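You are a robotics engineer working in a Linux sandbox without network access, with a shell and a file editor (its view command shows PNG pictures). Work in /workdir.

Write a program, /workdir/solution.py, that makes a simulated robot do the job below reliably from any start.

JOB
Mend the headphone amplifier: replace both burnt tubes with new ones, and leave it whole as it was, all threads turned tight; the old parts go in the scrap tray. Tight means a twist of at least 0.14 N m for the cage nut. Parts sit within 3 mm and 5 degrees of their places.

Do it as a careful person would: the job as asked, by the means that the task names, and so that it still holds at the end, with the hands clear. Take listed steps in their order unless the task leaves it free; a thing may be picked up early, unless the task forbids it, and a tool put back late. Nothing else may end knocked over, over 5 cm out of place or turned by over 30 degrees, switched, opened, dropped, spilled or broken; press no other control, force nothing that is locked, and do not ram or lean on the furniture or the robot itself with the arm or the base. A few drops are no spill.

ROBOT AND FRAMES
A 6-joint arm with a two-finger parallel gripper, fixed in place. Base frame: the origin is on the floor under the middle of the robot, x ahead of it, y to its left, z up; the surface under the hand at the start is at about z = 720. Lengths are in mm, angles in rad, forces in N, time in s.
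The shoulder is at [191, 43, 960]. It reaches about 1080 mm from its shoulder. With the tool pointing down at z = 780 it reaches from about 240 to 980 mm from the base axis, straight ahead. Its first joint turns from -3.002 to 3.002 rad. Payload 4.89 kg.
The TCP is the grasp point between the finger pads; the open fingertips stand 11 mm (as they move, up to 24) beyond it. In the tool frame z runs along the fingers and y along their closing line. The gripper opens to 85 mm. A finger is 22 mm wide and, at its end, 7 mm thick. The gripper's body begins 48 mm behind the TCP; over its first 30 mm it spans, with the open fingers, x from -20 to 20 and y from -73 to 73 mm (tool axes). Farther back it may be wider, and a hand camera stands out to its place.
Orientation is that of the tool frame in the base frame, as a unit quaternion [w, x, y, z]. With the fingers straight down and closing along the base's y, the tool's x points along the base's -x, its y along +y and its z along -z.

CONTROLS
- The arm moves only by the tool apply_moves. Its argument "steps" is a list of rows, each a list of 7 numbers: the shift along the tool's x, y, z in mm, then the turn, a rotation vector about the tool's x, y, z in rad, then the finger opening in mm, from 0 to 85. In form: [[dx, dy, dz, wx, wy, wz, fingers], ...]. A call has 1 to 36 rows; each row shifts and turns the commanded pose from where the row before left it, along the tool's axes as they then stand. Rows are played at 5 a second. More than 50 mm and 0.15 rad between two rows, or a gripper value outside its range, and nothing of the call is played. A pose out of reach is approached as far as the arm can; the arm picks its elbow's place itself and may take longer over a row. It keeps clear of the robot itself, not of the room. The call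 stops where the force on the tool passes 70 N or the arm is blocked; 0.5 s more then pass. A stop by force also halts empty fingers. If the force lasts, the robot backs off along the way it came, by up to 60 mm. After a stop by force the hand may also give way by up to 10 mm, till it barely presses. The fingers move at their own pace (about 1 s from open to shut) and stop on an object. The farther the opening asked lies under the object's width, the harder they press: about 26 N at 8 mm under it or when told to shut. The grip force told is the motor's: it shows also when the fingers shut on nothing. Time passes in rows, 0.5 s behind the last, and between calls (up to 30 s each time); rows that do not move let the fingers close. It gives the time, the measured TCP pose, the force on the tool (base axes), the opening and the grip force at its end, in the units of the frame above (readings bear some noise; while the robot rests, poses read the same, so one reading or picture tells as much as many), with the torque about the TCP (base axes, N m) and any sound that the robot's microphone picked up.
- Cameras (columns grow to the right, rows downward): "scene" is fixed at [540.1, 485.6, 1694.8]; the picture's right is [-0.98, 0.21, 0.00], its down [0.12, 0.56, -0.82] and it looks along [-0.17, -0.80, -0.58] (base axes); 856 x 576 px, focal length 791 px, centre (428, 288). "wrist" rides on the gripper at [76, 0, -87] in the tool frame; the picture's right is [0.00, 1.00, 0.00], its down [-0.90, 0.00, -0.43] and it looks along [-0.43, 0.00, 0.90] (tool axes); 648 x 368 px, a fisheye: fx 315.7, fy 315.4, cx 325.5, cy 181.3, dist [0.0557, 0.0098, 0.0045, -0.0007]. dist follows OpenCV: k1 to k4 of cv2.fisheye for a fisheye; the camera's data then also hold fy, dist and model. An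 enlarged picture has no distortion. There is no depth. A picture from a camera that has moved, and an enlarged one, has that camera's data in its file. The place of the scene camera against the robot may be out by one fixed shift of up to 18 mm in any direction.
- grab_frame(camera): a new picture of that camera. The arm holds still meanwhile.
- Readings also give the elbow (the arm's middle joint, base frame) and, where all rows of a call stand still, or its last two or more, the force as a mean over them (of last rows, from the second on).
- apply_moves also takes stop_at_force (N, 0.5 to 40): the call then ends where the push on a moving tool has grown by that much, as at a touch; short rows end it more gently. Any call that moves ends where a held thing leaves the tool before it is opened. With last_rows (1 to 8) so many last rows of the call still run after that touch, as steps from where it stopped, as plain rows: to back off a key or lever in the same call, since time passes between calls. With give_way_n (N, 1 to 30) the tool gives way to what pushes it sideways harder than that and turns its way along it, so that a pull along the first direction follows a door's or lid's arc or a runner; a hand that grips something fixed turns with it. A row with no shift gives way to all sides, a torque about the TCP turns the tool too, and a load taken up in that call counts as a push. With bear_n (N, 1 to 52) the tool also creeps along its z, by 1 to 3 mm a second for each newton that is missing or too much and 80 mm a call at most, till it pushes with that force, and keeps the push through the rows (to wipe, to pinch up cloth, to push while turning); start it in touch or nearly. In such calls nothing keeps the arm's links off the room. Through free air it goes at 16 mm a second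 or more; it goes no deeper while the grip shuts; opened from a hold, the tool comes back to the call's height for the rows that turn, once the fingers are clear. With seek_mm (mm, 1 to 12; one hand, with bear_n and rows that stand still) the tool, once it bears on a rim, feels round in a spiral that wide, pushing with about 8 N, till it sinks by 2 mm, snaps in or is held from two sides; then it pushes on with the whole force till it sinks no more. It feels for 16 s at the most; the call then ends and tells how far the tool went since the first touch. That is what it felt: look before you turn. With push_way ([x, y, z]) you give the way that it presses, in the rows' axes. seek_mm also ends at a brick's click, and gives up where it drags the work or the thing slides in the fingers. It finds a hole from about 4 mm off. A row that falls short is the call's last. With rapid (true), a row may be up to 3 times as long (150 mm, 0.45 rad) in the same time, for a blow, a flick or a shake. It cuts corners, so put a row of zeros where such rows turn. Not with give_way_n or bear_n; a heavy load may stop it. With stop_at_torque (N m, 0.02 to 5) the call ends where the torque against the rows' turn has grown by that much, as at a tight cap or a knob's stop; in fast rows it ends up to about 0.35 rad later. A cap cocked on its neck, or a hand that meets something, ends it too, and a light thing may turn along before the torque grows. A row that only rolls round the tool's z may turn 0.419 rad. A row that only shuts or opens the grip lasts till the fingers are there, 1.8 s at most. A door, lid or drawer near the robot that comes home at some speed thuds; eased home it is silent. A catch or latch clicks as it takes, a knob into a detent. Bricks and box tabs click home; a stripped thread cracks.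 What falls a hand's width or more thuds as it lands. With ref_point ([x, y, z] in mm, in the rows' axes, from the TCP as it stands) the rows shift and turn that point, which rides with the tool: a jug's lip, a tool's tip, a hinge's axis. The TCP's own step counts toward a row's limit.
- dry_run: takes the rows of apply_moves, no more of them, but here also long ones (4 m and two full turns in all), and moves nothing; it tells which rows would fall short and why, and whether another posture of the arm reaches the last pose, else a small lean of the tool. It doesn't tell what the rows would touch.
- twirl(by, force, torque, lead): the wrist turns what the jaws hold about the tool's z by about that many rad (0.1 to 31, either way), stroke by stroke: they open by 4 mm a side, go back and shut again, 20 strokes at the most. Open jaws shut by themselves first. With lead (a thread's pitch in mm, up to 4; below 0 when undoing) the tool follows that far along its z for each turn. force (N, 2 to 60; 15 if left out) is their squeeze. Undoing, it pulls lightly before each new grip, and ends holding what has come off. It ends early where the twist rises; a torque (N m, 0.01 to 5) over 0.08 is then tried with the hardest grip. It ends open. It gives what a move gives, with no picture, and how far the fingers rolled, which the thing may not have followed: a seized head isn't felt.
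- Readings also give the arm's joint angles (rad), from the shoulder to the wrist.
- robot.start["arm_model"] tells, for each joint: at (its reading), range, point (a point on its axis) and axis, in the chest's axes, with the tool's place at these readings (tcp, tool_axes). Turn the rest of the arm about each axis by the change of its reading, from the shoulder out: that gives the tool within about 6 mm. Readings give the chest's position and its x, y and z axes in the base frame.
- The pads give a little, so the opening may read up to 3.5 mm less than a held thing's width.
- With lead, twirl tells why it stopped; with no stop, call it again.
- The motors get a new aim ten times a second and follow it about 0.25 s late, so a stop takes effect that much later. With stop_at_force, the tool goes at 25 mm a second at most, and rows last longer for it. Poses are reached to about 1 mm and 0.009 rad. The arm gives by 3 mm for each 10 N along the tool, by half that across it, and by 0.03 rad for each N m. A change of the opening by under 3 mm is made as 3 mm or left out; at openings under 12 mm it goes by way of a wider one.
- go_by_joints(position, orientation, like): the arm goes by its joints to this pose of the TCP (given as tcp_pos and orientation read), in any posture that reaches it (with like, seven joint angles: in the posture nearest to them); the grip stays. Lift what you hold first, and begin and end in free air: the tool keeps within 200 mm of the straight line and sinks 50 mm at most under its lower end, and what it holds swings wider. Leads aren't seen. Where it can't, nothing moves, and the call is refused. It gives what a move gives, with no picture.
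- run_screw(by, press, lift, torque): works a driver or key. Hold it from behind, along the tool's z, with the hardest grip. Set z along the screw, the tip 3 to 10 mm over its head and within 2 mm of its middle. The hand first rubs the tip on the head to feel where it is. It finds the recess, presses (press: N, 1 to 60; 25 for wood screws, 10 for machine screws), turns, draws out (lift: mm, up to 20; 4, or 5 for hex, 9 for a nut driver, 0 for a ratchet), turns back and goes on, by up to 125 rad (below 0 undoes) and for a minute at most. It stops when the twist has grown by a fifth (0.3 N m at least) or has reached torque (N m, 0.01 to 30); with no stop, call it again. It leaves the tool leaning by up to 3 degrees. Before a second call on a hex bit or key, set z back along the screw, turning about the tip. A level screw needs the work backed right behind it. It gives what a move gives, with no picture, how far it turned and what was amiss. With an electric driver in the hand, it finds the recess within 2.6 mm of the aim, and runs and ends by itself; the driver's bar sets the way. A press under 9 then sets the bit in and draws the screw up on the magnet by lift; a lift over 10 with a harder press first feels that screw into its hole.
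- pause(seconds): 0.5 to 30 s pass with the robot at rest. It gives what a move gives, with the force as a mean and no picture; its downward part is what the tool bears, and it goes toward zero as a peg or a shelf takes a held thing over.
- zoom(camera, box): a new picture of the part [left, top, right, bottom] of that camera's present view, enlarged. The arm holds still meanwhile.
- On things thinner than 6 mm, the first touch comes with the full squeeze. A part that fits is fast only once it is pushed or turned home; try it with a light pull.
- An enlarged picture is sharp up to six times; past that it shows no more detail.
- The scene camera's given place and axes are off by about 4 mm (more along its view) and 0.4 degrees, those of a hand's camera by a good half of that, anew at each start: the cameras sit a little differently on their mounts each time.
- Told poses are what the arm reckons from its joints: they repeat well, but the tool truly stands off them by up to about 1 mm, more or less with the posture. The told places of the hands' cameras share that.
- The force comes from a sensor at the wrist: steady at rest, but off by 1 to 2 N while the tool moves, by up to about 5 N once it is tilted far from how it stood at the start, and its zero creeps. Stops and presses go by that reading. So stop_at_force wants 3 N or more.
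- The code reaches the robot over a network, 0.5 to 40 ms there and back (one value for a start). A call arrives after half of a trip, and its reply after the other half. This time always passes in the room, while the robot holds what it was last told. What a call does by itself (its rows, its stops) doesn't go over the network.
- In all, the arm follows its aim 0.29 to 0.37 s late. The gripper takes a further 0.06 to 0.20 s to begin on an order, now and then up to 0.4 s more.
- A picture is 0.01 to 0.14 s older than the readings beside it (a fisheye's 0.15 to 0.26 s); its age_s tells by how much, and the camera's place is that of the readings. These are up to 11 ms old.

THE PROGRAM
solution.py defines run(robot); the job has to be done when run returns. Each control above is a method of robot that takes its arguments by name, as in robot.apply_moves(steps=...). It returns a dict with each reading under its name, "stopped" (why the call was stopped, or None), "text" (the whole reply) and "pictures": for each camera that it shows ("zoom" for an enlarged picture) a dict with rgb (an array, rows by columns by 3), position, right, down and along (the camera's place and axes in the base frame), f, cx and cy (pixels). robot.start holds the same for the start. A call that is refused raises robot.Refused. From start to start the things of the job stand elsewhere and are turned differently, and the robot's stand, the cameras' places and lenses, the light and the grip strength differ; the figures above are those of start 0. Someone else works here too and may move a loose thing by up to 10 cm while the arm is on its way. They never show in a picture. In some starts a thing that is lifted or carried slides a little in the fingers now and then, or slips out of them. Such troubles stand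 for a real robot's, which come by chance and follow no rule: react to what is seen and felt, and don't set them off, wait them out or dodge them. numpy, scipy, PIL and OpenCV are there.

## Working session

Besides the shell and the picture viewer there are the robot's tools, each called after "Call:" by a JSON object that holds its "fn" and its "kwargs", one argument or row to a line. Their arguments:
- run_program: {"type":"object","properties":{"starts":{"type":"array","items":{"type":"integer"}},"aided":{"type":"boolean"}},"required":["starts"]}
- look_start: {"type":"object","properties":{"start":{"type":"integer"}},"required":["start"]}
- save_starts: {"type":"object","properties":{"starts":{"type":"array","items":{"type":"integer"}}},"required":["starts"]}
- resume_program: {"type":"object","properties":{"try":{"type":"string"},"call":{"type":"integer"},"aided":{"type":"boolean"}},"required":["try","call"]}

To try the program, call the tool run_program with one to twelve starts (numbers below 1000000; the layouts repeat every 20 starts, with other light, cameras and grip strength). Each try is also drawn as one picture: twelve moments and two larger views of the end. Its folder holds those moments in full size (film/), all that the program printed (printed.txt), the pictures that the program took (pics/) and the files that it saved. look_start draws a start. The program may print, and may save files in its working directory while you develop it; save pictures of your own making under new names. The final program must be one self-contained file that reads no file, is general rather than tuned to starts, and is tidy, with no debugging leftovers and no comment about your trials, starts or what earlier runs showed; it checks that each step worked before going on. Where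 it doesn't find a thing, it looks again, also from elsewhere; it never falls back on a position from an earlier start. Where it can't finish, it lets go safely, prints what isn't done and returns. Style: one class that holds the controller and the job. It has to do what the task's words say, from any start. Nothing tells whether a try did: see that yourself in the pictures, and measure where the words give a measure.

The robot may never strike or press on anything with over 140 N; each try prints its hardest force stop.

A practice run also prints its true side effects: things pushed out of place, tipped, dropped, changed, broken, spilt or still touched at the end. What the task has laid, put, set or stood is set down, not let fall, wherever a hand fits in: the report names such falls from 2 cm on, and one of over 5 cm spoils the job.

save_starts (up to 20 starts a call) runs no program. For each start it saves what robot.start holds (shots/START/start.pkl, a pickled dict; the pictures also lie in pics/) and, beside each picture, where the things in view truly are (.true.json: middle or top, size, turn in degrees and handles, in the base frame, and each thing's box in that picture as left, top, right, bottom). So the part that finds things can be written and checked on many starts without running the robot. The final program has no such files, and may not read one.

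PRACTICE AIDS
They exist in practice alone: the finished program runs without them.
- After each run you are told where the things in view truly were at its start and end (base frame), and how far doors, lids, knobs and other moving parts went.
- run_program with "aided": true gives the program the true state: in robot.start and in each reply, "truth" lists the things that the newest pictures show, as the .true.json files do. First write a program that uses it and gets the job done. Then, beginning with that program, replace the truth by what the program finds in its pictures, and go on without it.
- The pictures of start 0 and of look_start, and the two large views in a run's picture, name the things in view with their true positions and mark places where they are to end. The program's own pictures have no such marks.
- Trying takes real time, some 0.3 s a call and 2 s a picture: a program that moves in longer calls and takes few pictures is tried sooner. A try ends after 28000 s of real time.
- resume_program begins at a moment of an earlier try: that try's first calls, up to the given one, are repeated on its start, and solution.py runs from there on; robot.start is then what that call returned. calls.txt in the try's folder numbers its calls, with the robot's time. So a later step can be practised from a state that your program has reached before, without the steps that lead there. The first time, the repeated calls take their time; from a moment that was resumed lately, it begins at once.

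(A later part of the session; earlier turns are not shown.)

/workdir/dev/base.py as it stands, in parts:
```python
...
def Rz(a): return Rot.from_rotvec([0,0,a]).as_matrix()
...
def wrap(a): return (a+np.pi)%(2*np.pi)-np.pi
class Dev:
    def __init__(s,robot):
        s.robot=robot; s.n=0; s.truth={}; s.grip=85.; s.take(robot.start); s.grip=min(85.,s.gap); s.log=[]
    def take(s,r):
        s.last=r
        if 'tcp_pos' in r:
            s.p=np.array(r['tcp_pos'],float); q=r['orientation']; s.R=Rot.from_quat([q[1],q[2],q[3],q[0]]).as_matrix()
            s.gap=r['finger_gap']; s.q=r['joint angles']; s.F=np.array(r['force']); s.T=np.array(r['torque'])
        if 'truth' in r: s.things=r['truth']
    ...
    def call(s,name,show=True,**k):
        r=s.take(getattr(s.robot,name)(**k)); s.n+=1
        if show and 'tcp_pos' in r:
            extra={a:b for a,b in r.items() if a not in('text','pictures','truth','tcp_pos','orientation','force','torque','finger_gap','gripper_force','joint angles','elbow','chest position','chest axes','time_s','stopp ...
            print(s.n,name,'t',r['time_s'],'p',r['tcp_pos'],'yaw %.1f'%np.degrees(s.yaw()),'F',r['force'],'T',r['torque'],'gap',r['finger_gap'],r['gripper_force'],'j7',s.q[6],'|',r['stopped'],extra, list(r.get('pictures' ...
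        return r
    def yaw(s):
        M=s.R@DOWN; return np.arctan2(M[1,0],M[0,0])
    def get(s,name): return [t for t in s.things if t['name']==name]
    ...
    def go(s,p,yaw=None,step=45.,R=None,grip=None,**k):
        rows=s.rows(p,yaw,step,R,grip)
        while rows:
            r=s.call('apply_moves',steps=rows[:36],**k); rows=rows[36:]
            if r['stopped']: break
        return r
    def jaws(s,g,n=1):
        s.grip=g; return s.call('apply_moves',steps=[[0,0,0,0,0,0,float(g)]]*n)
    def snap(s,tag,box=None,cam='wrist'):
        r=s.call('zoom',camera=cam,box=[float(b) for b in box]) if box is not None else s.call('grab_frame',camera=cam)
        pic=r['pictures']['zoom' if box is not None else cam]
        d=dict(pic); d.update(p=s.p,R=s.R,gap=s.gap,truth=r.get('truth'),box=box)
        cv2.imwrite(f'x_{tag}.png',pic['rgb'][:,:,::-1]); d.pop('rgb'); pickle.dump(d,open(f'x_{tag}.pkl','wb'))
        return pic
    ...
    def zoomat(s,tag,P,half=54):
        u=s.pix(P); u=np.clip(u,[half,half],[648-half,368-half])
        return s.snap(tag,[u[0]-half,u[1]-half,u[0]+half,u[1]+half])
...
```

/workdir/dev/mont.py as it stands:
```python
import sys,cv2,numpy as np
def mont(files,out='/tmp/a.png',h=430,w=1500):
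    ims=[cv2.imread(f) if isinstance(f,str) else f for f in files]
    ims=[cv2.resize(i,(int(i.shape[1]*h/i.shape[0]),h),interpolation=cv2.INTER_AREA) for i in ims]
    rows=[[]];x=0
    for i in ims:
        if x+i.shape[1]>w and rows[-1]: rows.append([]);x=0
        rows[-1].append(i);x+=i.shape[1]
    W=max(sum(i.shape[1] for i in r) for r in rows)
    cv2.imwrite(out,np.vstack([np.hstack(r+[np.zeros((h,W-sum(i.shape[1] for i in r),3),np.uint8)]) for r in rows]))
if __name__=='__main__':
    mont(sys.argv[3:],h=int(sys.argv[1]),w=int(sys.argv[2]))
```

```bash
cd /workdir/runs/003_start19; python3 ../../dev/mont.py 400 1750 x_top.png x_topz.png x_nuts.png x_nut.png x_nutz.png x_nuts3.png x_nut2.png x_nut4z.png x_nuts4.png
```

```text
(no output)
```

View /tmp/a.png

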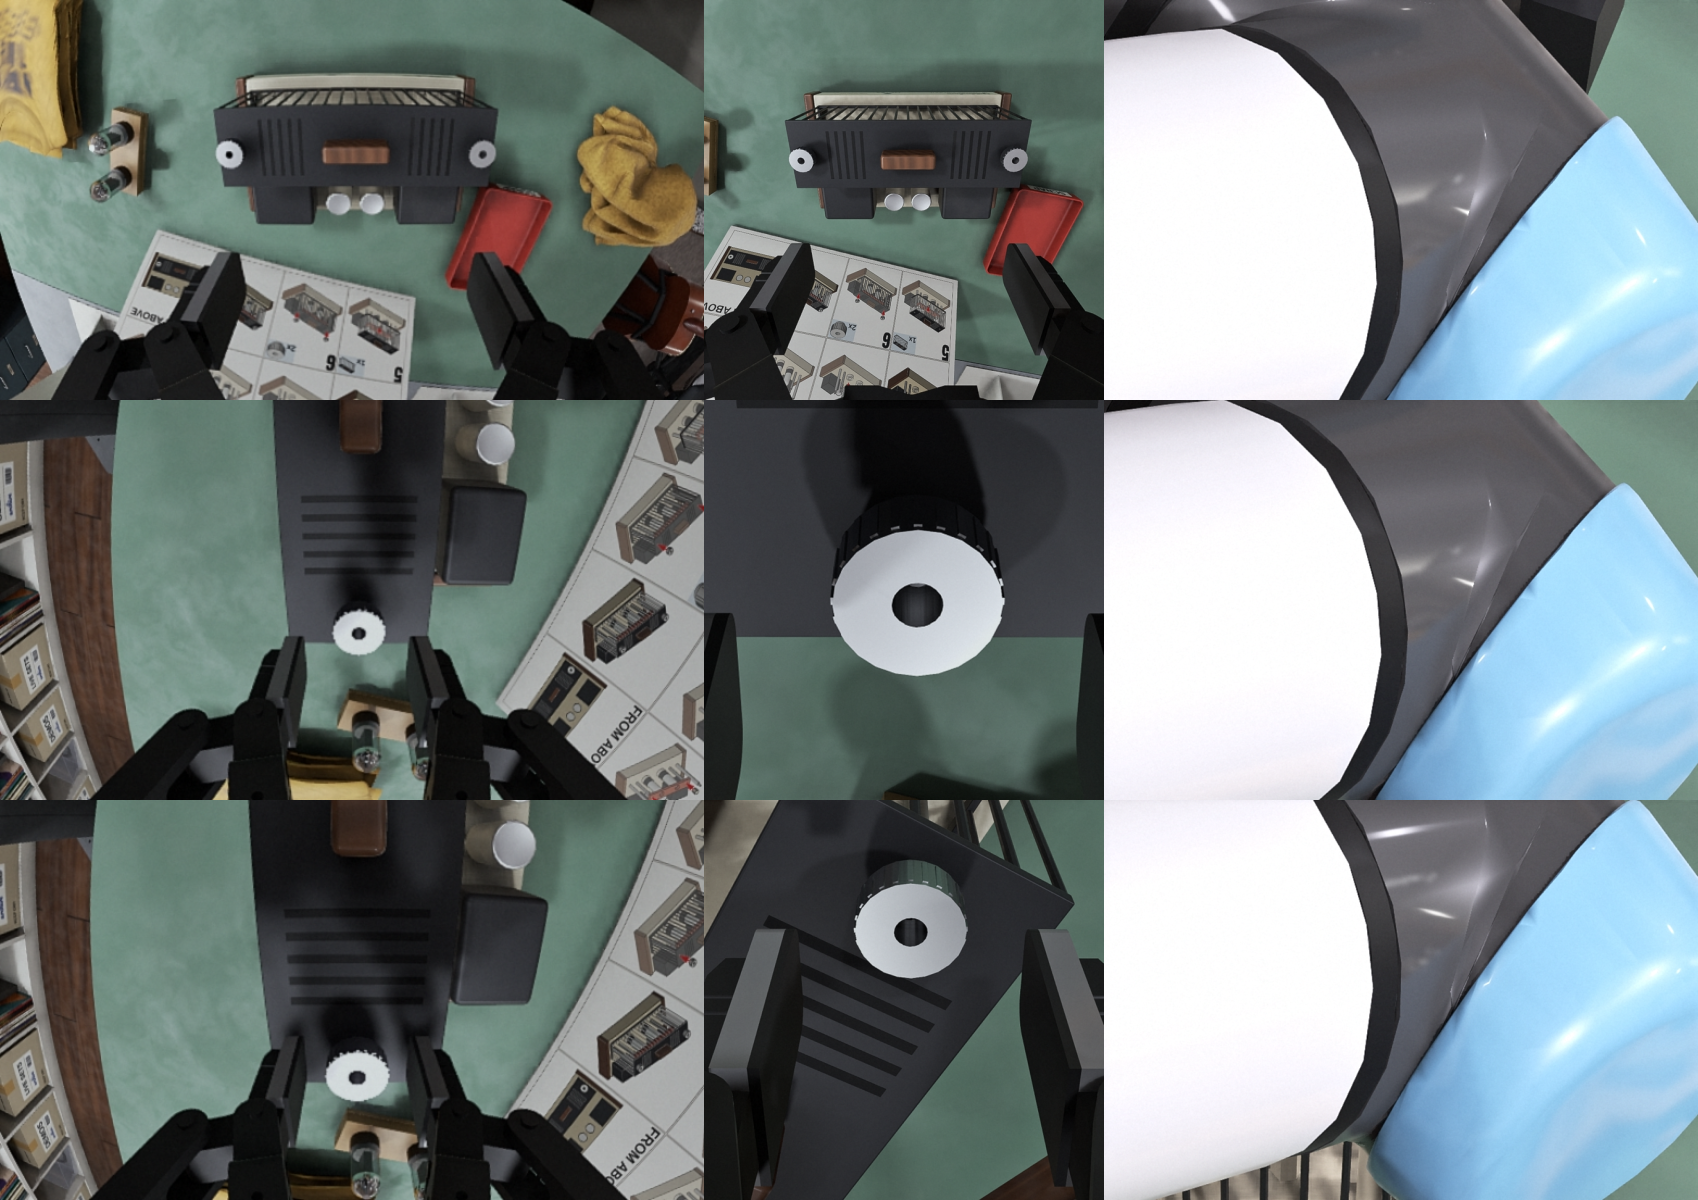

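```bash
cd /workdir; python3 - <<'EOF'
s=open('dev/base.py').read()
s=s.replace("class Dev:","""LOG=open('log.txt','w')
def log(*a): print(*a,file=LOG,flush=True)
def tip(g): return 11+np.sqrt(57.06**2-(37.5-(85-g)/2)**2)-43
class Dev:""")
s=s.replace("print(s.n,name","log(s.n,name").replace("'time_s','stopped')}","'time_s','stopped',\"joints allow a turn about the tool's z of\")}").replace("r['stopped'],extra, list(r.get('pictures',{})))","(r['stopped'] or '')[:110],extra or '')")
s=s.replace("    def yaw(s):","""    def tr(s,*names):
        for t in s.things:
            if any(n in t['name'] for n in names): log('   T',t['name'],t.get('centre'),t['yaw'],t.get('tilt'),t.get('foot_top_z'))
    def yaw(s):""")
open('dev/base.py','w').write(s)
EOF
cat > dev/e2.py <<'EOF'
def run(robot):
    d=Dev(robot)
    cage=np.array([646.4,39.4]); ay=np.radians(-74.4)
    A=lambda x,y,z: np.array([cage[0],cage[1],0])+Rz(ay)@[x,y,z]
    park=[A(60,-90,0),A(-60,-90,0)]
    for k,sx in enumerate((1,-1)):
        d.go(A(99*sx,0,960),ay+np.pi/2,grip=36)
        d.go(A(99*sx,0,930))
        d.go(A(99*sx,0,904),step=10,stop_at_force=6)
        for i in range(5):
            r=d.call('twirl',by=-31.,force=20,lead=-1.0)
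            if r['gripper_force']>3: log(r['text']); break
        d.grip=0
        d.snap(f'nut{k}'); d.tr('nut')
        d.go(d.p+[0,0,30],step=10,stop_at_force=8)
        d.snap(f'nutup{k}'); d.tr('nut'); d.zoomat(f'nutupz{k}',d.p+[0,0,-15],70)
        d.go(park[k]+[0,0,d.p[2]],ay+np.pi/2)
        d.go(park[k]+[0,0,760])
        d.go(park[k]+[0,0,735],step=3,stop_at_force=4)
        d.jaws(40); d.go(d.p+[0,0,60]); d.snap(f'nutpark{k}'); d.tr('nut'); d.zoomat(f'nutparkz{k}',park[k]+[0,0,730])
        d.go([d.p[0],d.p[1],960])
    d.go(A(0,0,960),ay,grip=40); d.snap('cage0')
    d.go(A(0,0,905),step=10,stop_at_force=6)
    d.jaws(0); d.snap('cage1'); d.call('pause',seconds=0.5)
    d.go(A(0,0,935),step=5,stop_at_force=15); d.call('pause',seconds=0.5); d.snap('cage2'); d.tr('cage')
    d.go(A(0,0,1045),step=10,stop_at_force=15); d.snap('cage3'); d.tr('cage')
    d.go(A(0,-170,1045)); d.go(A(0,-170,880)); d.go(A(0,-170,840),step=3,stop_at_force=4)
    d.jaws(40); d.go(d.p+[0,0,130]); d.snap('cage4'); d.tr('cage')
    d.go(A(0,0,1000),ay+np.pi/2,grip=85); d.snap('open0'); d.zoomat('open0z',A(0,0,850),150); d.tr('cap','ret')
    d.go(A(70,0,920),ay); d.snap('open1'); d.zoomat('open1z',A(70,0,860),80)
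EOF
cat dev/base.py dev/e2.py > solution.py
```

```text
(no output)
```

Call:
{"fn": "run_program", "kwargs": {
  "starts": [19],
  "aided": true
}}

```text
start 19: the program ran to its end; ended at 447 s after 59 calls; force stops 0; side effects: none; picture: runs/004_start19/film.png
truly, at the start (base frame, mm): headphone amplifier middle [679.0, 49.0, 802.0], turned -74.0 degrees; tube cage middle [646.0, 39.0, 833.0], turned -74.0 degrees; new tube middle [740.0, -256.0, 770.0], turned -92.0 degrees; new tube middle [806.0, -258.0, 770.0], turned -92.0 degrees; cage nut middle [620.0, 135.0, 885.0], turned -74.0 degrees; cage nut middle [673.0, -56.0, 885.0], turned -74.0 degrees; burnt tube middle [638.0, 70.0, 807.0], turned -74.0 degrees; burnt tube middle [655.0, 9.0, 807.0], turned -74.0 degrees; scrap tray top [768.0, 290.0, 724.0], turned -86.0 degrees
truly, at the end (base frame, mm): headphone amplifier middle [679.0, 49.0, 802.0], turned -74.0 degrees; tube retainer middle [646.0, 39.0, 848.0], turned -74.0 degrees; tube cage middle [483.0, -6.0, 786.0], turned -74.0 degrees; new tube middle [740.0, -256.0, 770.0], turned -92.0 degrees; new tube middle [806.0, -258.0, 770.0], turned -92.0 degrees; retainer cap middle [627.0, 107.0, 860.0], turned -74.0 degrees; retainer cap middle [665.0, -28.0, 860.0], turned -74.0 degrees; cage nut middle [544.0, 73.0, 727.0], turned -76.0 degrees; cage nut middle [576.0, -43.0, 727.0], turned -74.0 degrees; burnt tube middle [638.0, 70.0, 807.0], turned -74.0 degrees; burnt tube middle [655.0, 9.0, 807.0], turned -74.0 degrees; scrap tray top [768.0, 290.0, 724.0], turned -86.0 degrees; tube stand middle [773.0, -257.0, 730.0], turned -92.0 degrees; amplifier leaflet middle [994.0, -1.0, 853.0], turned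 -92.0 degrees; scrap tray middle [768.0, 290.0, 734.0], turned -86.0 degrees; folded tour t-shirt middle [681.0, -441.0, 772.0], turned -90.0 degrees
```

```bash
cd /workdir; cat runs/004_start19/log.txt | grep -v -E "^(chest|elbow|joint|orientation|tcp_pos|time_s|torque|force|finger)"
```

```text
1 apply_moves t 2.4 p [672.3, -56.2, 959.4] yaw 15.5 F [0.4, 0.1, 0.3] T [-0.02, 0.04, 0.0] gap 36.0 0.1 j7 -0.581 |  
2 apply_moves t 3.2 p [673.3, -55.9, 930.1] yaw 15.5 F [0.2, -0.4, 0.1] T [0.02, 0.0, 0.0] gap 36.0 0.1 j7 -0.581 |  
3 apply_moves t 5.0 p [673.4, -56.1, 904.4] yaw 15.5 F [0.1, -0.3, 0.4] T [0.02, 0.0, 0.01] gap 36.0 0.0 j7 -0.579 |  
4 twirl t 72.5 p [672.9, -56.0, 907.0] yaw 135.0 F [0.5, -0.3, 0.3] T [0.04, 0.05, 0.02] gap 32.8 0.0 j7 -2.672 |  {'mean force': [0.37, -0.24, 0.09], 'fingers rolled': -14.661, 'strokes': 6}
5 twirl t 135.0 p [672.6, -55.5, 909.7] yaw 134.7 F [0.3, 0.0, 0.3] T [-0.01, 0.05, 0.03] gap 32.8 0.0 j7 -2.66 |  {'mean force': [0.53, -0.1, 0.27], 'fingers rolled': -12.566, 'strokes': 5}
6 twirl t 194.8 p [672.9, -54.9, 917.2] yaw 134.5 F [0.3, -0.1, 0.0] T [0.0, 0.01, 0.0] gap 22.0 41.4 j7 -2.653 | it has come off its thread and is still held {'fingers rolled': -12.566, 'strokes': 5}
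gripper_force: 41.4
strokes: 5
stopped: it has come off its thread and is still held
   T cage nut [620.0, 135.0, 885.0] -74.0 0 [877.0, 892.0]
   T cage nut [673.0, -56.0, 896.0] 45.0 0 [889.0, 904.0]
8 apply_moves t 196.6 p [672.5, -54.4, 947.2] yaw 134.5 F [0.4, -0.1, -0.2] T [0.01, 0.05, 0.0] gap 22.0 40.8 j7 -2.656 |  
   T cage nut [620.0, 135.0, 885.0] -74.0 0 [877.0, 892.0]
   T cage nut [673.0, -55.0, 926.0] 45.0 0 [918.0, 934.0]
11 apply_moves t 200.4 p [575.4, -43.3, 947.2] yaw 16.0 F [0.6, -0.2, 0.2] T [0.03, 0.06, -0.01] gap 22.0 40.5 j7 -0.627 |  
12 apply_moves t 202.0 p [576.7, -43.1, 760.2] yaw 15.6 F [0.2, 0.2, 0.6] T [-0.05, 0.01, 0.06] gap 22.0 40.2 j7 -0.616 |  
13 apply_moves t 203.9 p [576.2, -42.7, 748.7] yaw 15.6 F [0.2, -0.1, 1.2] T [0.03, 0.03, 0.01] gap 22.0 41.2 j7 -0.616 | stopped in row 7: the force on the tool changed by as much as was asked; the commanded pose now lies on the ro {'stopped in row 7': "the force on the tool changed by as much as was asked; the commanded pose now lies on the row's line, as far along as the tool got"}
14 apply_moves t 205.1 p [576.2, -42.7, 748.7] yaw 15.6 F [0.2, -0.1, 1.1] T [0.0, 0.02, 0.01] gap 39.6 0.2 j7 -0.616 |  {'mean force': [0.26, -0.27, 0.97]}
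15 apply_moves t 206.2 p [575.9, -42.6, 808.5] yaw 15.6 F [0.4, -0.1, 0.0] T [0.0, 0.05, 0.03] gap 39.6 0.0 j7 -0.616 |  
   T cage nut [620.0, 135.0, 885.0] -74.0 0 [877.0, 892.0]
   T cage nut [576.0, -43.0, 727.0] -74.0 0 [720.0, 735.0]
18 apply_moves t 207.7 p [575.5, -42.4, 960.4] yaw 15.6 F [0.5, 0.4, 0.1] T [-0.08, 0.07, 0.0] gap 39.6 0.1 j7 -0.616 |  
19 apply_moves t 209.4 p [620.2, 135.6, 959.5] yaw 15.6 F [0.7, -0.2, 0.5] T [0.0, 0.1, 0.01] gap 35.6 0.0 j7 -0.269 |  
20 apply_moves t 210.2 p [619.7, 133.9, 929.7] yaw 15.6 F [0.4, -0.2, 0.4] T [0.02, 0.04, 0.02] gap 35.6 0.1 j7 -0.272 |  
21 apply_moves t 211.9 p [619.1, 134.8, 904.6] yaw 15.6 F [0.3, 0.0, 0.9] T [-0.01, 0.03, 0.02] gap 35.6 0.1 j7 -0.271 |  
22 twirl t 279.3 p [619.9, 135.0, 906.1] yaw 155.4 F [0.5, -0.4, 0.1] T [0.02, 0.06, 0.0] gap 33.6 0.1 j7 -2.707 |  {'mean force': [0.34, -0.21, 0.05], 'fingers rolled': -15.01, 'strokes': 6}
23 twirl t 341.9 p [619.5, 134.9, 908.6] yaw 155.6 F [0.6, -0.4, 0.2] T [0.05, 0.09, 0.02] gap 32.3 0.0 j7 -2.712 |  {'mean force': [0.56, -0.38, 0.15], 'fingers rolled': -12.566, 'strokes': 5}
24 twirl t 401.9 p [620.0, 134.9, 915.4] yaw 155.5 F [0.2, -0.1, 0.1] T [0.02, 0.05, 0.04] gap 22.0 40.4 j7 -2.716 | it has come off its thread and is still held {'fingers rolled': -12.566, 'strokes': 5}
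gripper_force: 40.4
strokes: 5
stopped: it has come off its thread and is still held
   T cage nut [620.0, 135.0, 896.0] 64.0 1 [889.0, 904.0]
   T cage nut [576.0, -43.0, 727.0] -74.0 0 [720.0, 735.0]
26 apply_moves t 403.8 p [619.9, 135.1, 945.5] yaw 155.5 F [0.6, -0.4, 0.0] T [0.04, 0.09, 0.01] gap 22.0 40.4 j7 -2.71 |  
   T cage nut [619.0, 135.0, 926.0] 64.0 1 [918.0, 934.0]
   T cage nut [576.0, -43.0, 727.0] -74.0 0 [720.0, 735.0]
29 apply_moves t 408.1 p [543.8, 72.8, 944.7] yaw 15.7 F [0.9, -0.2, 0.7] T [0.02, 0.12, 0.03] gap 22.0 40.2 j7 -0.403 |  
30 apply_moves t 409.8 p [543.1, 72.7, 760.4] yaw 15.9 F [0.9, -0.4, 0.4] T [0.06, 0.14, 0.01] gap 22.0 41.1 j7 -0.405 |  
31 apply_moves t 411.7 p [543.2, 72.5, 746.6] yaw 15.9 F [0.6, -0.2, 1.1] T [0.02, 0.05, 0.01] gap 22.0 40.8 j7 -0.405 | stopped in row 7: the force on the tool changed by as much as was asked; the commanded pose now lies on the ro {'stopped in row 7': "the force on the tool changed by as much as was asked; the commanded pose now lies on the row's line, as far along as the tool got"}
32 apply_moves t 413.2 p [543.1, 72.6, 746.6] yaw 15.7 F [0.5, -0.2, 0.8] T [0.01, 0.06, 0.02] gap 40.5 0.0 j7 -0.401 |  {'mean force': [0.69, -0.03, 0.59]}
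33 apply_moves t 414.3 p [543.6, 72.7, 807.2] yaw 15.7 F [0.5, -0.6, 0.4] T [0.08, 0.06, 0.01] gap 40.5 0.1 j7 -0.407 |  
   T cage nut [544.0, 73.0, 727.0] -76.0 0 [720.0, 735.0]
   T cage nut [576.0, -43.0, 727.0] -74.0 0 [720.0, 735.0]
36 apply_moves t 415.9 p [543.0, 72.6, 959.2] yaw 15.7 F [0.2, -0.2, 0.0] T [0.01, 0.04, 0.01] gap 40.5 0.1 j7 -0.405 |  
37 apply_moves t 418.9 p [646.8, 39.1, 960.8] yaw -74.5 F [-0.1, -0.1, 0.3] T [0.01, -0.01, 0.01] gap 40.5 0.0 j7 1.136 |  
39 apply_moves t 421.8 p [646.7, 39.6, 905.0] yaw -74.3 F [0.9, -0.4, 0.6] T [0.05, 0.11, 0.05] gap 40.5 0.0 j7 1.134 |  
40 apply_moves t 423.5 p [646.5, 39.6, 905.1] yaw -74.3 F [-0.1, -0.5, 0.2] T [0.04, 0.12, 0.04] gap 14.0 40.9 j7 1.134 |  {'mean force': [0.18, -0.48, 0.59]}
42 pause t 424.5 p [646.5, 39.6, 905.1] yaw -74.3 F [-0.4, -0.6, 0.5] T [0.08, 0.07, 0.06] gap 14.0 41.0 j7 1.134 |  {'mean force': [-0.33, -0.5, 0.47]}
43 apply_moves t 426.4 p [646.4, 39.6, 934.8] yaw -74.3 F [0.6, -0.1, -2.6] T [0.0, 0.06, 0.03] gap 14.0 40.7 j7 1.134 |  
44 pause t 427.4 p [646.4, 39.6, 934.6] yaw -74.3 F [0.6, 0.1, -2.3] T [-0.03, 0.06, 0.03] gap 14.0 41.0 j7 1.134 |  {'mean force': [0.71, 0.03, -2.55]}
   T tube cage [647.0, 40.0, 863.0] -74.0 1 [796.0, 929.0]
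   T cage nut [544.0, 73.0, 727.0] -76.0 0 [720.0, 735.0]
   T cage nut [576.0, -43.0, 727.0] -74.0 0 [720.0, 735.0]
46 apply_moves t 432.5 p [646.6, 40.0, 1045.2] yaw -74.3 F [0.4, -0.2, -2.5] T [0.02, 0.03, 0.02] gap 14.0 40.8 j7 1.138 |  
   T tube cage [647.0, 40.0, 973.0] -74.0 0 [907.0, 1040.0]
   T cage nut [544.0, 73.0, 727.0] -76.0 0 [720.0, 735.0]
   T cage nut [576.0, -43.0, 727.0] -74.0 0 [720.0, 735.0]
48 apply_moves t 434.0 p [483.1, -6.4, 1045.7] yaw -74.3 F [0.7, 0.1, -2.4] T [-0.02, 0.1, 0.02] gap 14.0 40.2 j7 0.958 |  
49 apply_moves t 435.4 p [481.8, -6.1, 880.7] yaw -74.3 F [0.7, 0.0, -2.1] T [-0.01, 0.05, 0.03] gap 14.0 41.3 j7 0.958 |  
50 apply_moves t 438.0 p [482.9, -6.0, 858.5] yaw -74.3 F [0.2, 0.3, -1.8] T [-0.04, 0.0, 0.02] gap 14.0 40.8 j7 0.963 | stopped in row 10: the force on the tool changed by as much as was asked; the commanded pose now lies on the r {'stopped in row 10': "the force on the tool changed by as much as was asked; the commanded pose now lies on the row's line, as far along as the tool got"}
51 apply_moves t 439.4 p [482.8, -6.0, 858.5] yaw -74.3 F [0.5, -0.2, 0.6] T [0.0, 0.07, 0.03] gap 40.5 0.1 j7 0.962 |  {'mean force': [0.51, -0.01, 0.13]}
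52 apply_moves t 440.7 p [482.2, -6.4, 988.2] yaw -74.3 F [0.7, -0.2, 0.2] T [0.02, 0.09, 0.02] gap 40.5 0.0 j7 0.956 |  
   T tube cage [483.0, -6.0, 786.0] -74.0 0 [720.0, 852.0]
   T cage nut [544.0, 73.0, 727.0] -76.0 0 [720.0, 735.0]
   T cage nut [576.0, -43.0, 727.0] -74.0 0 [720.0, 735.0]
54 apply_moves t 443.8 p [646.9, 38.3, 999.3] yaw 15.4 F [0.2, -0.1, 0.3] T [0.0, 0.04, 0.02] gap 84.8 0.0 j7 -0.433 |  
   T tube retainer [646.0, 39.0, 848.0] -74.0 0 [844.0, 852.0]
   T retainer cap [627.0, 107.0, 860.0] -74.0 0 [853.0, 868.0]
   T retainer cap [665.0, -28.0, 860.0] -74.0 0 [853.0, 868.0]
57 apply_moves t 446.9 p [665.5, -27.5, 919.8] yaw -74.2 F [0.5, -0.2, 0.6] T [0.04, 0.05, 0.01] gap 84.8 0.1 j7 1.025 |  
```

```bash
cd /workdir/runs/004_start19; python3 ../../dev/mont.py 400 1850 x_nutup0.png x_nutupz0.png x_nutparkz0.png x_cage1.png x_cage4.png x_open0z.png x_open0.png x_open1.png x_open1z.png
```

```text
(no output)
```

View /tmp/a.png

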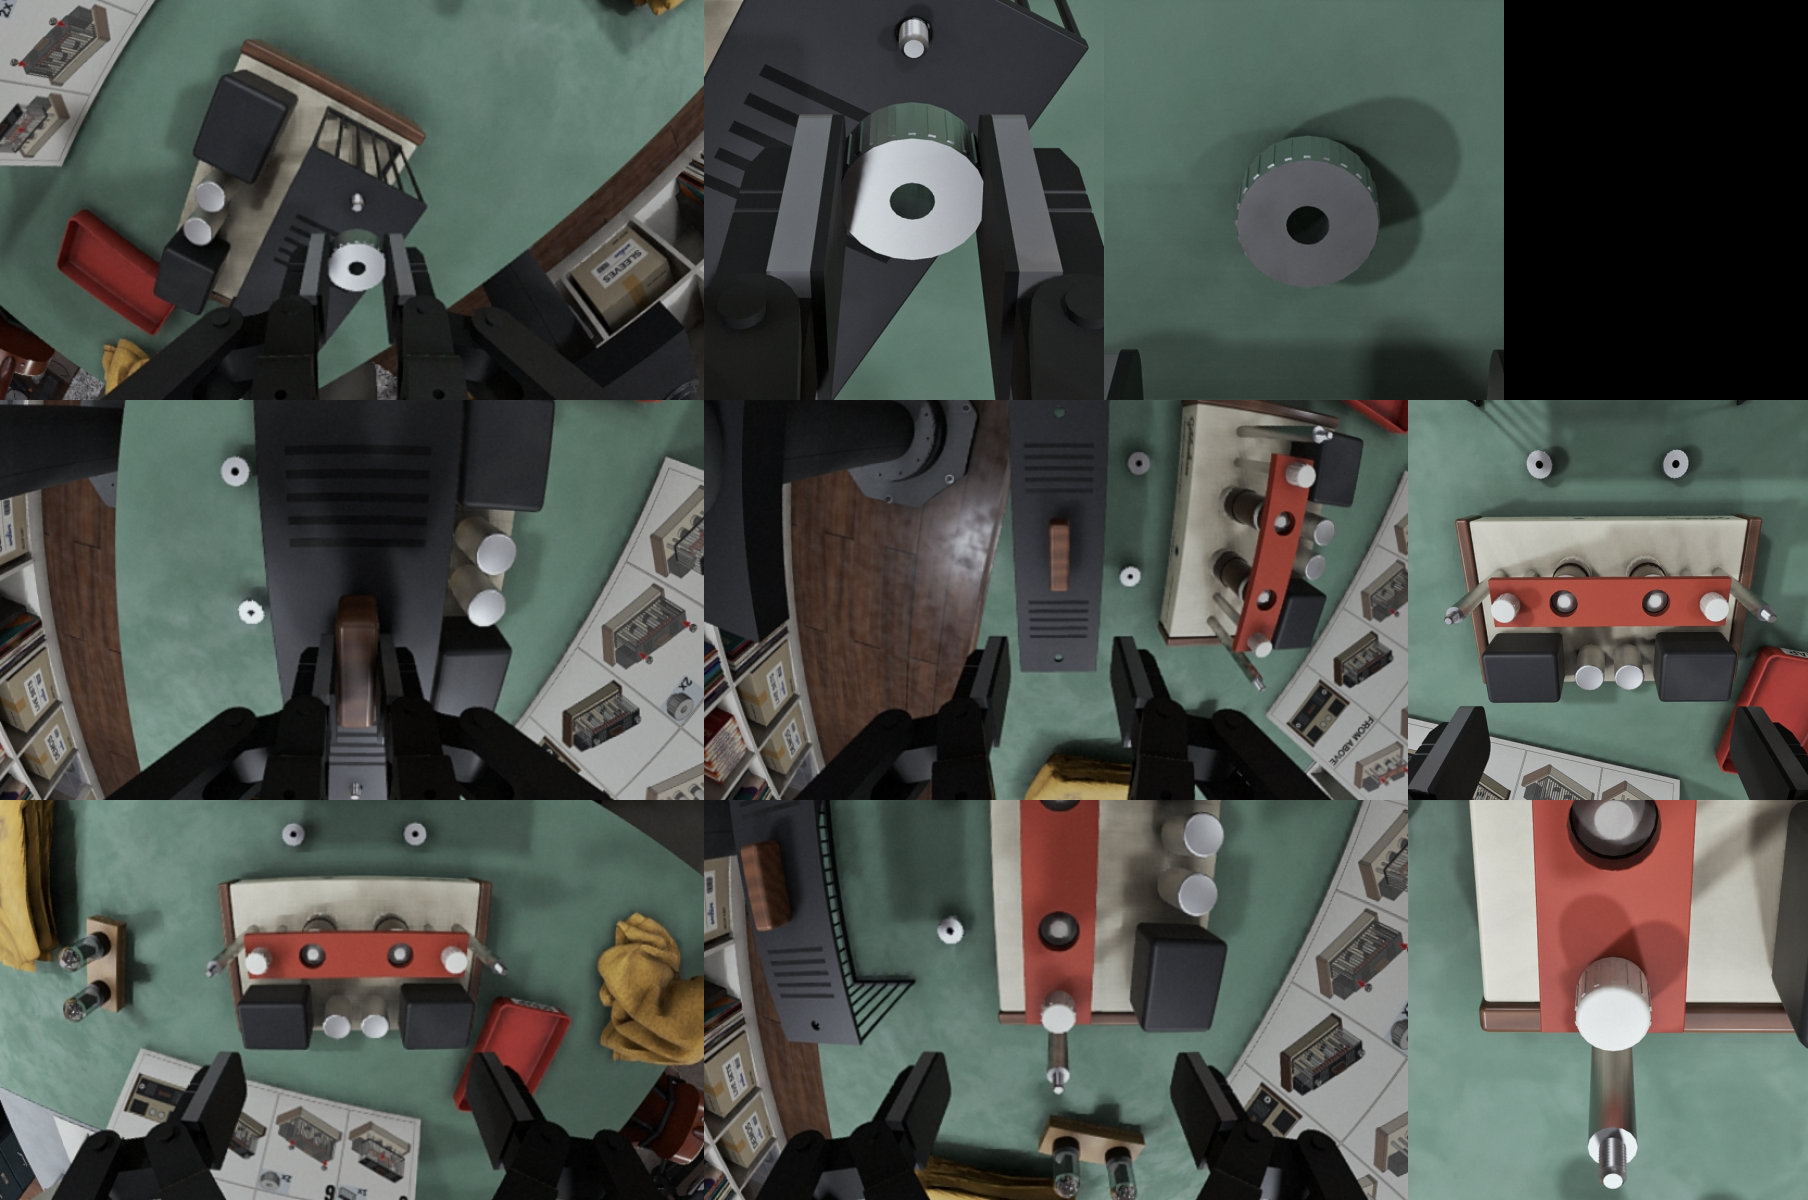

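```bash
cd /workdir; cat > dev/e3.py <<'EOF'
import time
def run(robot):
    d=Dev(robot)
    cage=np.array([646.4,39.4]); ay=np.radians(-74.4)
    A=lambda x,y,z: np.array([cage[0],cage[1],0])+Rz(ay)@[x,y,z]
    log('real',time.time())
    d.go(A(70,0,940),ay,grip=30)
    for st in ([0,0,0],[.3,0,0],[.3,0,0],[.3,0,0],[-.3,0,0],[-.3,0,0],[0,.3,0],[0,.3,0],[0,-.3,0],[0,-.3,0]):
        p0,R0=d.p,d.R
        d.call('apply_moves',show=False,steps=[st+[0,0,0,30]]); log(st,np.round(R0.T@(d.p-p0),2),d.last['time_s'])
    for k in (dict(steps=[[0,0,0,0,0,1.2,30]],rapid=True),dict(steps=[[0,0,0,0,0,.45,30]]*4,rapid=True),dict(steps=[[0,0,0,0,0,-.419,30]]*4),dict(steps=[[0,0,.06,0,0,-.4,30]])):
        try: d.call('apply_moves',**k)
        except robot.Refused as e: log('refused',e)
    log('real',time.time())
    park=[A(20,-90,0),A(-20,-90,0)]
    for k,sx in enumerate((1,-1)):
        d.go(A(70*sx,0,920),ay,grip=30)
        d.go(A(70*sx,0,879),step=10,stop_at_force=6)
        d.jaws(0); d.zoomat(f'cap{k}',d.p+[0,0,-15],70)
        for i in range(6):
            d.call('apply_moves',steps=[[0,0,-2,0,0,0,0]])
        d.tr('cap','ampl')
        d.go(d.p+[0,0,40],step=10,stop_at_force=30); d.zoomat(f'capup{k}',d.p+[0,0,-25],70); d.tr('cap','ampl')
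        d.go(park[k]+[0,0,d.p[2]])
        d.go(park[k]+[0,0,755])
        d.go(park[k]+[0,0,735],step=3,stop_at_force=4)
        d.jaws(30); d.go(d.p+[0,0,60]); d.tr('cap'); d.zoomat(f'capparkz{k}',park[k]+[0,0,730])
        d.go([d.p[0],d.p[1],930])
    log('real',time.time())
    d.go(A(0,0,930),ay,grip=50); d.snap('ret0'); d.zoomat('ret0z',A(-70,0,852),80)
    d.go(A(0,0,863),step=10,stop_at_force=6)
    d.jaws(0); d.snap('ret1')
    d.go(A(0,0,930),step=5,stop_at_force=15); d.snap('ret2'); d.tr('ret')
    P=A(-230,-100,0)
    d.go(P+[0,0,930]); d.go(P+[0,0,755]); d.go(P+[0,0,735],step=3,stop_at_force=4); d.jaws(50); d.go(d.p+[0,0,100]); d.snap('ret3'); d.tr('ret')
    d.go(P+[0,0,950]); d.go(A(0,0,980),ay+np.pi/2,grip=60); d.zoomat('tubes',A(0,0,820),150)
    d.go(A(32,0,910),ay,grip=50); d.snap('tube0')
    d.go(A(32,0,830),step=10,stop_at_force=6)
    d.jaws(0); d.snap('tube1')
    for i in range(8):
        d.call('apply_moves',steps=[[0,0,-2,0,0,0,0]])
    d.tr('burnt','ampl')
    d.go(A(32,0,930),step=10,stop_at_force=30); d.snap('tube2'); d.tr('burnt','ampl')
    d.go(A(32,0,1000)); d.go(A(-20,0,1000),ay+np.pi/2); d.zoomat('sock',A(32,0,775),54)
    log('real',time.time())
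EOF
cat dev/base.py dev/e3.py > solution.py; sed -n 55,60p runs/004_start19/calls.txt
```

```text
55 443.8 s grab_frame
56 443.8 s zoom
57 446.9 s apply_moves
58 446.9 s grab_frame
59 446.9 s zoom
```

Call:
{"fn": "resume_program", "kwargs": {
  "try": "004_start19",
  "call": 57,
  "aided": true
}}

```text
start 19: the program ran to its end; ended at 547 s after 88 calls; force stops 0; side effects: ha burnt1 is still touched; picture: runs/005_start19/film.png
truly, at the start (base frame, mm): headphone amplifier middle [679.0, 49.0, 802.0], turned -74.0 degrees; tube cage middle [646.0, 39.0, 833.0], turned -74.0 degrees; new tube middle [740.0, -256.0, 770.0], turned -92.0 degrees; new tube middle [806.0, -258.0, 770.0], turned -92.0 degrees; cage nut middle [620.0, 135.0, 885.0], turned -74.0 degrees; cage nut middle [673.0, -56.0, 885.0], turned -74.0 degrees; burnt tube middle [638.0, 70.0, 807.0], turned -74.0 degrees; burnt tube middle [655.0, 9.0, 807.0], turned -74.0 degrees; scrap tray top [768.0, 290.0, 724.0], turned -86.0 degrees
truly, at the end (base frame, mm): headphone amplifier middle [679.0, 49.0, 802.0], turned -74.0 degrees; tube retainer middle [489.0, 235.0, 724.0], turned -74.0 degrees; tube cage middle [467.0, -10.0, 786.0], turned -75.0 degrees; new tube middle [740.0, -256.0, 770.0], turned -92.0 degrees; new tube middle [806.0, -258.0, 770.0], turned -92.0 degrees; retainer cap middle [554.0, 35.0, 727.0], turned -74.0 degrees; retainer cap middle [565.0, -4.0, 727.0], turned -74.0 degrees; cage nut middle [544.0, 73.0, 727.0], turned -76.0 degrees; cage nut middle [576.0, -43.0, 727.0], turned -74.0 degrees; burnt tube middle [638.0, 70.0, 807.0], turned -74.0 degrees; burnt tube middle [640.0, 58.0, 977.0], turned 15.0 degrees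; scrap tray top [768.0, 290.0, 724.0], turned -86.0 degrees; scrap tray middle [768.0, 290.0, 734.0], turned -86.0 degrees; amplifier leaflet middle [994.0, -1.0, 853.0], turned -92.0 degrees; tube stand middle [773.0, -257.0, 730.0], turned -92.0 degrees
```

```bash
cd /workdir; cat runs/005*/log.txt | grep -v -E "^(chest|elbow|joint|orientation|tcp_pos|time_s|torque|force|finger)" | sed -e 's/apply_moves//; s/the force on the tool changed.*/FORCE/' | cut -c1-200
```

```text
real 1798283400.8293097
1  t 448.4 p [665.0, -28.6, 940.2] yaw -74.5 F [0.2, 0.1, 0.2] T [-0.01, 0.03, 0.01] gap 30.4 0.1 j7 1.033 |  
[0, 0, 0] [0. 0. 0.] 449.3
[0.3, 0, 0] [0. 0. 0.] 450.1
[0.3, 0, 0] [ 1.17  0.64 -0.  ] 451.0
[0.3, 0, 0] [-0.19 -0.05  0.  ] 451.9
[-0.3, 0, 0] [0. 0. 0.] 452.7
[-0.3, 0, 0] [0. 0. 0.] 453.6
[0, 0.3, 0] [0. 0. 0.] 454.4
[0, 0.3, 0] [0. 0. 0.] 455.3
[0, -0.3, 0] [0. 0. 0.] 456.2
[0, -0.3, 0] [0. 0. 0.] 457.0
refused row 1 steps farther than a row can; nothing moved
12  t 458.5 p [665.3, -27.5, 940.2] yaw -177.9 F [0.7, -0.2, -0.1] T [0.0, 0.08, 0.01] gap 30.4 0.0 j7 2.836 |  
13  t 460.0 p [665.3, -27.6, 940.4] yaw -81.6 F [0.6, 0.1, 0.8] T [-0.02, 0.09, 0.0] gap 30.4 0.0 j7 1.155 |  
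14  t 460.8 p [665.3, -27.6, 940.3] yaw -58.8 F [0.5, -0.4, 0.3] T [0.04, 0.08, 0.02] gap 30.4 0.1 j7 0.757 |  
real 1798283420.3289423
15  t 461.9 p [664.9, -28.4, 920.2] yaw -74.5 F [0.5, -0.1, 1.0] T [0.0, 0.07, 0.02] gap 30.4 0.0 j7 1.031 |  
16  t 464.2 p [664.8, -28.4, 878.4] yaw -74.5 F [0.6, -0.3, 0.5] T [0.02, 0.06, 0.02] gap 30.4 0.0 j7 1.028 |  
17  t 465.7 p [665.0, -28.3, 878.4] yaw -74.5 F [1.8, 0.1, 0.8] T [0.0, 0.11, 0.01] gap 16.0 41.0 j7 1.03 |  {'mean force': [1.22, -0.09, 0.81]}
19  t 466.6 p [665.0, -28.3, 878.4] yaw -74.5 F [1.3, -0.6, -4.9] T [0.01, 0.07, 0.01] gap 16.0 40.6 j7 1.03 |  
20  t 467.4 p [665.3, -28.1, 882.6] yaw -74.5 F [0.5, -0.2, 0.4] T [0.02, 0.08, 0.01] gap 16.0 40.6 j7 1.028 |  {'heard': 'pop'}
21  t 468.3 p [665.1, -28.1, 884.6] yaw -74.5 F [0.5, -0.2, 0.1] T [0.02, 0.08, 0.03] gap 16.0 40.9 j7 1.028 |  
22  t 469.2 p [665.0, -27.9, 886.7] yaw -74.5 F [0.4, -0.3, -0.2] T [0.01, 0.06, 0.02] gap 16.0 40.5 j7 1.028 |  
23  t 470.0 p [665.2, -28.1, 888.7] yaw -74.5 F [0.5, -0.2, -0.1] T [0.0, 0.05, 0.01] gap 16.0 40.5 j7 1.028 |  
24  t 470.9 p [665.2, -28.2, 890.7] yaw -74.5 F [0.9, -0.3, 0.2] T [-0.01, 0.11, 0.04] gap 16.0 40.7 j7 1.028 |  
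   T headphone amplifier [679.0, 49.0, 802.0] -74.0 0 [720.0, 884.0]
   T retainer cap [665.0, -28.0, 873.0] -74.0 0 [865.0, 880.0]
   T amplifier leaflet [994.0, -1.0, 853.0] -92.0 0 [720.0, 985.0]
25  t 473.2 p [664.9, -28.0, 930.5] yaw -74.5 F [0.8, -0.4, -0.1] T [0.04, 0.11, 0.02] gap 16.0 40.5 j7 1.03 |  
   T headphone amplifier [679.0, 49.0, 802.0] -74.0 0 [720.0, 884.0]
   T retainer cap [665.0, -28.0, 912.0] -74.0 0 [905.0, 920.0]
   T amplifier leaflet [994.0, -1.0, 853.0] -92.0 0 [720.0, 985.0]
27  t 474.5 p [564.7, -4.1, 930.8] yaw -74.5 F [0.5, -0.2, 0.5] T [0.03, 0.08, 0.01] gap 16.0 40.2 j7 1.021 |  
28  t 475.9 p [564.2, -4.2, 754.8] yaw -74.4 F [0.5, -0.2, 1.0] T [0.02, 0.07, 0.01] gap 16.0 40.7 j7 1.023 |  
29  t 477.6 p [565.1, -4.0, 745.6] yaw -74.4 F [0.8, 0.0, 1.2] T [0.0, 0.09, 0.01] gap 16.0 40.6 j7 1.025 | stopped in row 6: FORCE
30  t 478.8 p [565.1, -4.0, 745.6] yaw -74.4 F [0.8, -0.3, 0.9] T [0.04, 0.1, 0.02] gap 30.0 0.1 j7 1.025 |  {'mean force': [0.72, -0.24, 0.91]}
31  t 479.9 p [564.7, -5.2, 805.7] yaw -74.3 F [0.4, 0.2, -0.3] T [-0.08, 0.07, 0.03] gap 30.0 0.1 j7 1.016 |  
   T retainer cap [565.0, -4.0, 727.0] -74.0 0 [720.0, 735.0]
33  t 481.2 p [565.0, -4.9, 929.2] yaw -74.4 F [0.6, -0.3, 0.5] T [0.03, 0.1, 0.02] gap 30.0 0.0 j7 1.019 |  
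34  t 482.4 p [627.0, 107.9, 919.9] yaw -74.4 F [0.5, -0.2, 0.1] T [0.01, 0.04, 0.02] gap 30.0 0.1 j7 1.255 |  
35  t 484.8 p [627.9, 106.1, 879.5] yaw -74.5 F [0.8, -0.2, 1.0] T [0.04, 0.11, 0.03] gap 30.0 0.0 j7 1.25 |  
36  t 486.2 p [627.7, 106.1, 879.6] yaw -74.5 F [0.0, -0.4, 0.8] T [0.02, 0.14, 0.03] gap 16.0 40.6 j7 1.25 |  {'mean force': [0.23, -0.22, 0.84]}
38  t 487.1 p [627.7, 106.1, 879.6] yaw -74.5 F [0.9, -0.2, -2.0] T [0.01, 0.12, 0.03] gap 16.0 40.3 j7 1.25 |  
39  t 488.0 p [628.0, 106.1, 883.0] yaw -74.5 F [0.6, -0.3, 0.0] T [0.03, 0.08, 0.02] gap 16.0 40.5 j7 1.25 |  {'heard': 'pop'}
40  t 488.9 p [628.0, 105.9, 884.9] yaw -74.5 F [0.4, 0.0, -0.1] T [-0.02, 0.07, 0.02] gap 16.0 41.3 j7 1.25 |  
41  t 489.7 p [628.1, 106.0, 886.9] yaw -74.5 F [0.5, -0.3, -0.1] T [0.03, 0.08, 0.0] gap 16.0 40.7 j7 1.25 |  
42  t 490.6 p [627.8, 106.1, 889.1] yaw -74.5 F [0.8, -0.2, 0.1] T [0.02, 0.11, 0.01] gap 16.0 41.3 j7 1.25 |  
43  t 491.4 p [627.9, 106.2, 891.2] yaw -74.5 F [0.7, -0.4, -0.1] T [0.04, 0.09, 0.01] gap 16.0 41.0 j7 1.25 |  
   T headphone amplifier [679.0, 49.0, 802.0] -74.0 0 [720.0, 884.0]
   T retainer cap [628.0, 107.0, 872.0] -74.0 0 [864.0, 879.0]
   T amplifier leaflet [994.0, -1.0, 853.0] -92.0 0 [720.0, 985.0]
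44  t 493.7 p [627.7, 106.1, 931.2] yaw -74.5 F [0.5, -0.1, -0.2] T [0.0, 0.08, 0.0] gap 16.0 41.2 j7 1.25 |  
   T headphone amplifier [679.0, 49.0, 802.0] -74.0 0 [720.0, 884.0]
   T retainer cap [627.0, 107.0, 912.0] -74.0 0 [904.0, 919.0]
   T amplifier leaflet [994.0, -1.0, 853.0] -92.0 0 [720.0, 985.0]
46  t 495.0 p [554.3, 34.6, 930.8] yaw -74.4 F [0.7, 0.1, 0.4] T [-0.03, 0.09, 0.04] gap 16.0 40.7 j7 1.093 |  
47  t 496.5 p [553.9, 35.1, 755.3] yaw -74.4 F [0.8, 0.0, 0.5] T [-0.03, 0.12, 0.02] gap 16.0 40.8 j7 1.094 |  
48  t 498.0 p [554.7, 34.4, 747.0] yaw -74.4 F [0.8, -0.2, 0.6] T [0.01, 0.1, 0.01] gap 16.0 41.1 j7 1.093 | stopped in row 5: FORCE
49  t 499.3 p [554.6, 34.4, 747.0] yaw -74.4 F [0.7, -0.1, 0.4] T [0.0, 0.09, 0.02] gap 30.0 0.0 j7 1.093 |  {'mean force': [0.57, -0.16, 0.46]}
50  t 500.3 p [554.2, 34.5, 807.0] yaw -74.5 F [0.7, -0.4, -0.2] T [0.03, 0.09, 0.02] gap 30.0 0.1 j7 1.093 |  
   T retainer cap [554.0, 35.0, 727.0] -74.0 0 [720.0, 735.0]
52  t 501.6 p [553.8, 34.9, 929.8] yaw -74.4 F [0.6, -0.2, -0.2] T [0.03, 0.08, 0.02] gap 30.0 0.1 j7 1.096 |  
real 1798283511.4552627
53  t 502.9 p [646.5, 39.9, 930.2] yaw -74.5 F [0.6, 0.0, 0.3] T [-0.01, 0.09, 0.02] gap 50.0 0.0 j7 1.136 |  
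56  t 506.3 p [646.6, 38.5, 863.1] yaw -74.5 F [0.6, -0.1, 0.7] T [0.01, 0.08, 0.03] gap 50.0 0.0 j7 1.134 |  
57  t 507.5 p [646.7, 38.6, 863.2] yaw -74.5 F [0.3, -0.4, 1.4] T [0.05, 0.05, 0.03] gap 34.0 40.5 j7 1.134 |  {'mean force': [0.37, -0.22, 1.08]}
59  t 511.0 p [646.1, 40.2, 929.9] yaw -74.5 F [0.9, -0.5, -0.5] T [0.04, 0.11, 0.01] gap 34.0 40.4 j7 1.136 |  
   T tube retainer [646.0, 41.0, 915.0] -74.0 0 [911.0, 919.0]
   T retainer cap [554.0, 35.0, 727.0] -74.0 0 [720.0, 735.0]
   T retainer cap [565.0, -4.0, 727.0] -74.0 0 [720.0, 735.0]
61  t 512.9 p [487.8, 233.8, 930.2] yaw -74.5 F [0.5, -0.2, 0.1] T [0.02, 0.07, 0.0] gap 34.0 40.6 j7 1.52 |  
62  t 514.4 p [489.1, 234.2, 755.6] yaw -74.4 F [0.4, -0.2, 0.3] T [0.02, 0.04, 0.02] gap 34.0 41.1 j7 1.518 |  
63  t 516.2 p [489.1, 234.3, 743.5] yaw -74.4 F [0.4, 0.1, 1.0] T [-0.04, 0.13, 0.01] gap 34.0 41.4 j7 1.52 | stopped in row 6: FORCE
64  t 517.4 p [489.1, 234.3, 743.5] yaw -74.4 F [0.8, 0.1, 0.6] T [-0.03, 0.13, 0.03] gap 50.4 0.1 j7 1.52 |  {'mean force': [0.6, -0.02, 0.58]}
65  t 518.7 p [488.7, 234.1, 843.1] yaw -74.4 F [0.6, -0.2, 0.3] T [0.02, 0.09, 0.0] gap 50.4 0.1 j7 1.52 |  
   T tube retainer [489.0, 235.0, 724.0] -74.0 0 [720.0, 728.0]
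   T retainer cap [554.0, 35.0, 727.0] -74.0 0 [720.0, 735.0]
   T retainer cap [565.0, -4.0, 727.0] -74.0 0 [720.0, 735.0]
67  t 520.0 p [487.7, 233.9, 950.0] yaw -74.4 F [0.7, 0.3, 0.4] T [-0.04, 0.11, 0.02] gap 50.4 0.1 j7 1.52 |  
68  t 523.1 p [647.3, 40.0, 981.0] yaw 15.6 F [0.2, -0.2, 0.3] T [0.01, 0.04, 0.01] gap 60.3 0.1 j7 -0.435 |  
70  t 526.1 p [655.1, 8.4, 909.6] yaw -74.2 F [0.5, -0.1, 0.6] T [0.01, 0.06, 0.03] gap 50.4 0.1 j7 1.084 |  
72  t 530.0 p [655.5, 8.4, 830.9] yaw -74.2 F [0.4, -0.2, 0.9] T [0.02, 0.05, 0.01] gap 50.4 0.0 j7 1.082 |  
73  t 531.5 p [655.2, 8.4, 831.0] yaw -74.2 F [0.5, 0.0, 0.7] T [-0.01, 0.1, 0.03] gap 28.8 40.7 j7 1.082 |  {'mean force': [0.21, -0.16, 0.76]}
75  t 532.4 p [655.2, 8.4, 831.0] yaw -74.2 F [1.5, -0.7, -4.9] T [0.06, 0.09, 0.03] gap 28.8 40.6 j7 1.082 |  
76  t 533.2 p [654.9, 8.4, 835.3] yaw -74.2 F [0.5, -0.5, -0.2] T [0.07, 0.09, 0.02] gap 28.8 41.1 j7 1.082 |  {'heard': 'pop'}
77  t 534.1 p [655.2, 8.5, 836.7] yaw -74.2 F [0.5, -0.2, 0.0] T [0.0, 0.07, 0.01] gap 28.8 41.0 j7 1.082 |  
78  t 535.0 p [655.2, 8.5, 838.7] yaw -74.2 F [0.5, 0.1, -0.2] T [-0.04, 0.08, 0.0] gap 28.8 40.5 j7 1.082 |  
79  t 535.9 p [655.4, 8.1, 840.5] yaw -74.2 F [1.0, -0.3, -0.5] T [0.02, 0.15, 0.01] gap 28.8 40.8 j7 1.082 |  
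80  t 536.7 p [655.0, 8.4, 842.4] yaw -74.2 F [0.4, -0.1, -0.2] T [-0.02, 0.05, 0.03] gap 28.8 41.1 j7 1.082 |  
81  t 537.6 p [655.1, 8.3, 844.4] yaw -74.2 F [0.6, -0.2, -0.3] T [-0.01, 0.1, 0.02] gap 28.8 40.9 j7 1.082 |  
82  t 538.4 p [655.1, 8.5, 846.5] yaw -74.2 F [0.5, 0.0, -0.1] T [-0.03, 0.1, 0.02] gap 28.8 41.0 j7 1.082 |  
   T headphone amplifier [679.0, 49.0, 802.0] -74.0 0 [720.0, 884.0]
   T burnt tube [638.0, 70.0, 807.0] -74.0 0 [767.0, 847.0]
   T burnt tube [655.0, 9.0, 823.0] -74.0 0 [783.0, 863.0]
   T amplifier leaflet [994.0, -1.0, 853.0] -92.0 0 [720.0, 985.0]
83  t 542.4 p [654.9, 8.8, 930.3] yaw -74.2 F [0.7, -0.1, -0.2] T [0.0, 0.11, -0.01] gap 28.8 40.7 j7 1.082 |  
   T headphone amplifier [679.0, 49.0, 802.0] -74.0 0 [720.0, 884.0]
   T burnt tube [638.0, 70.0, 807.0] -74.0 0 [767.0, 847.0]
   T burnt tube [655.0, 9.0, 907.0] -74.0 0 [867.0, 947.0]
   T amplifier leaflet [994.0, -1.0, 853.0] -92.0 0 [720.0, 985.0]
85  t 543.5 p [655.5, 8.0, 1000.2] yaw -74.2 F [0.6, -0.2, -0.3] T [0.01, 0.08, 0.02] gap 28.8 40.9 j7 1.082 |  
86  t 546.6 p [641.1, 58.5, 1000.0] yaw 15.4 F [0.6, -0.6, -0.2] T [0.06, 0.08, 0.01] gap 28.8 40.2 j7 -0.4 |  
real 1798283614.197529
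```

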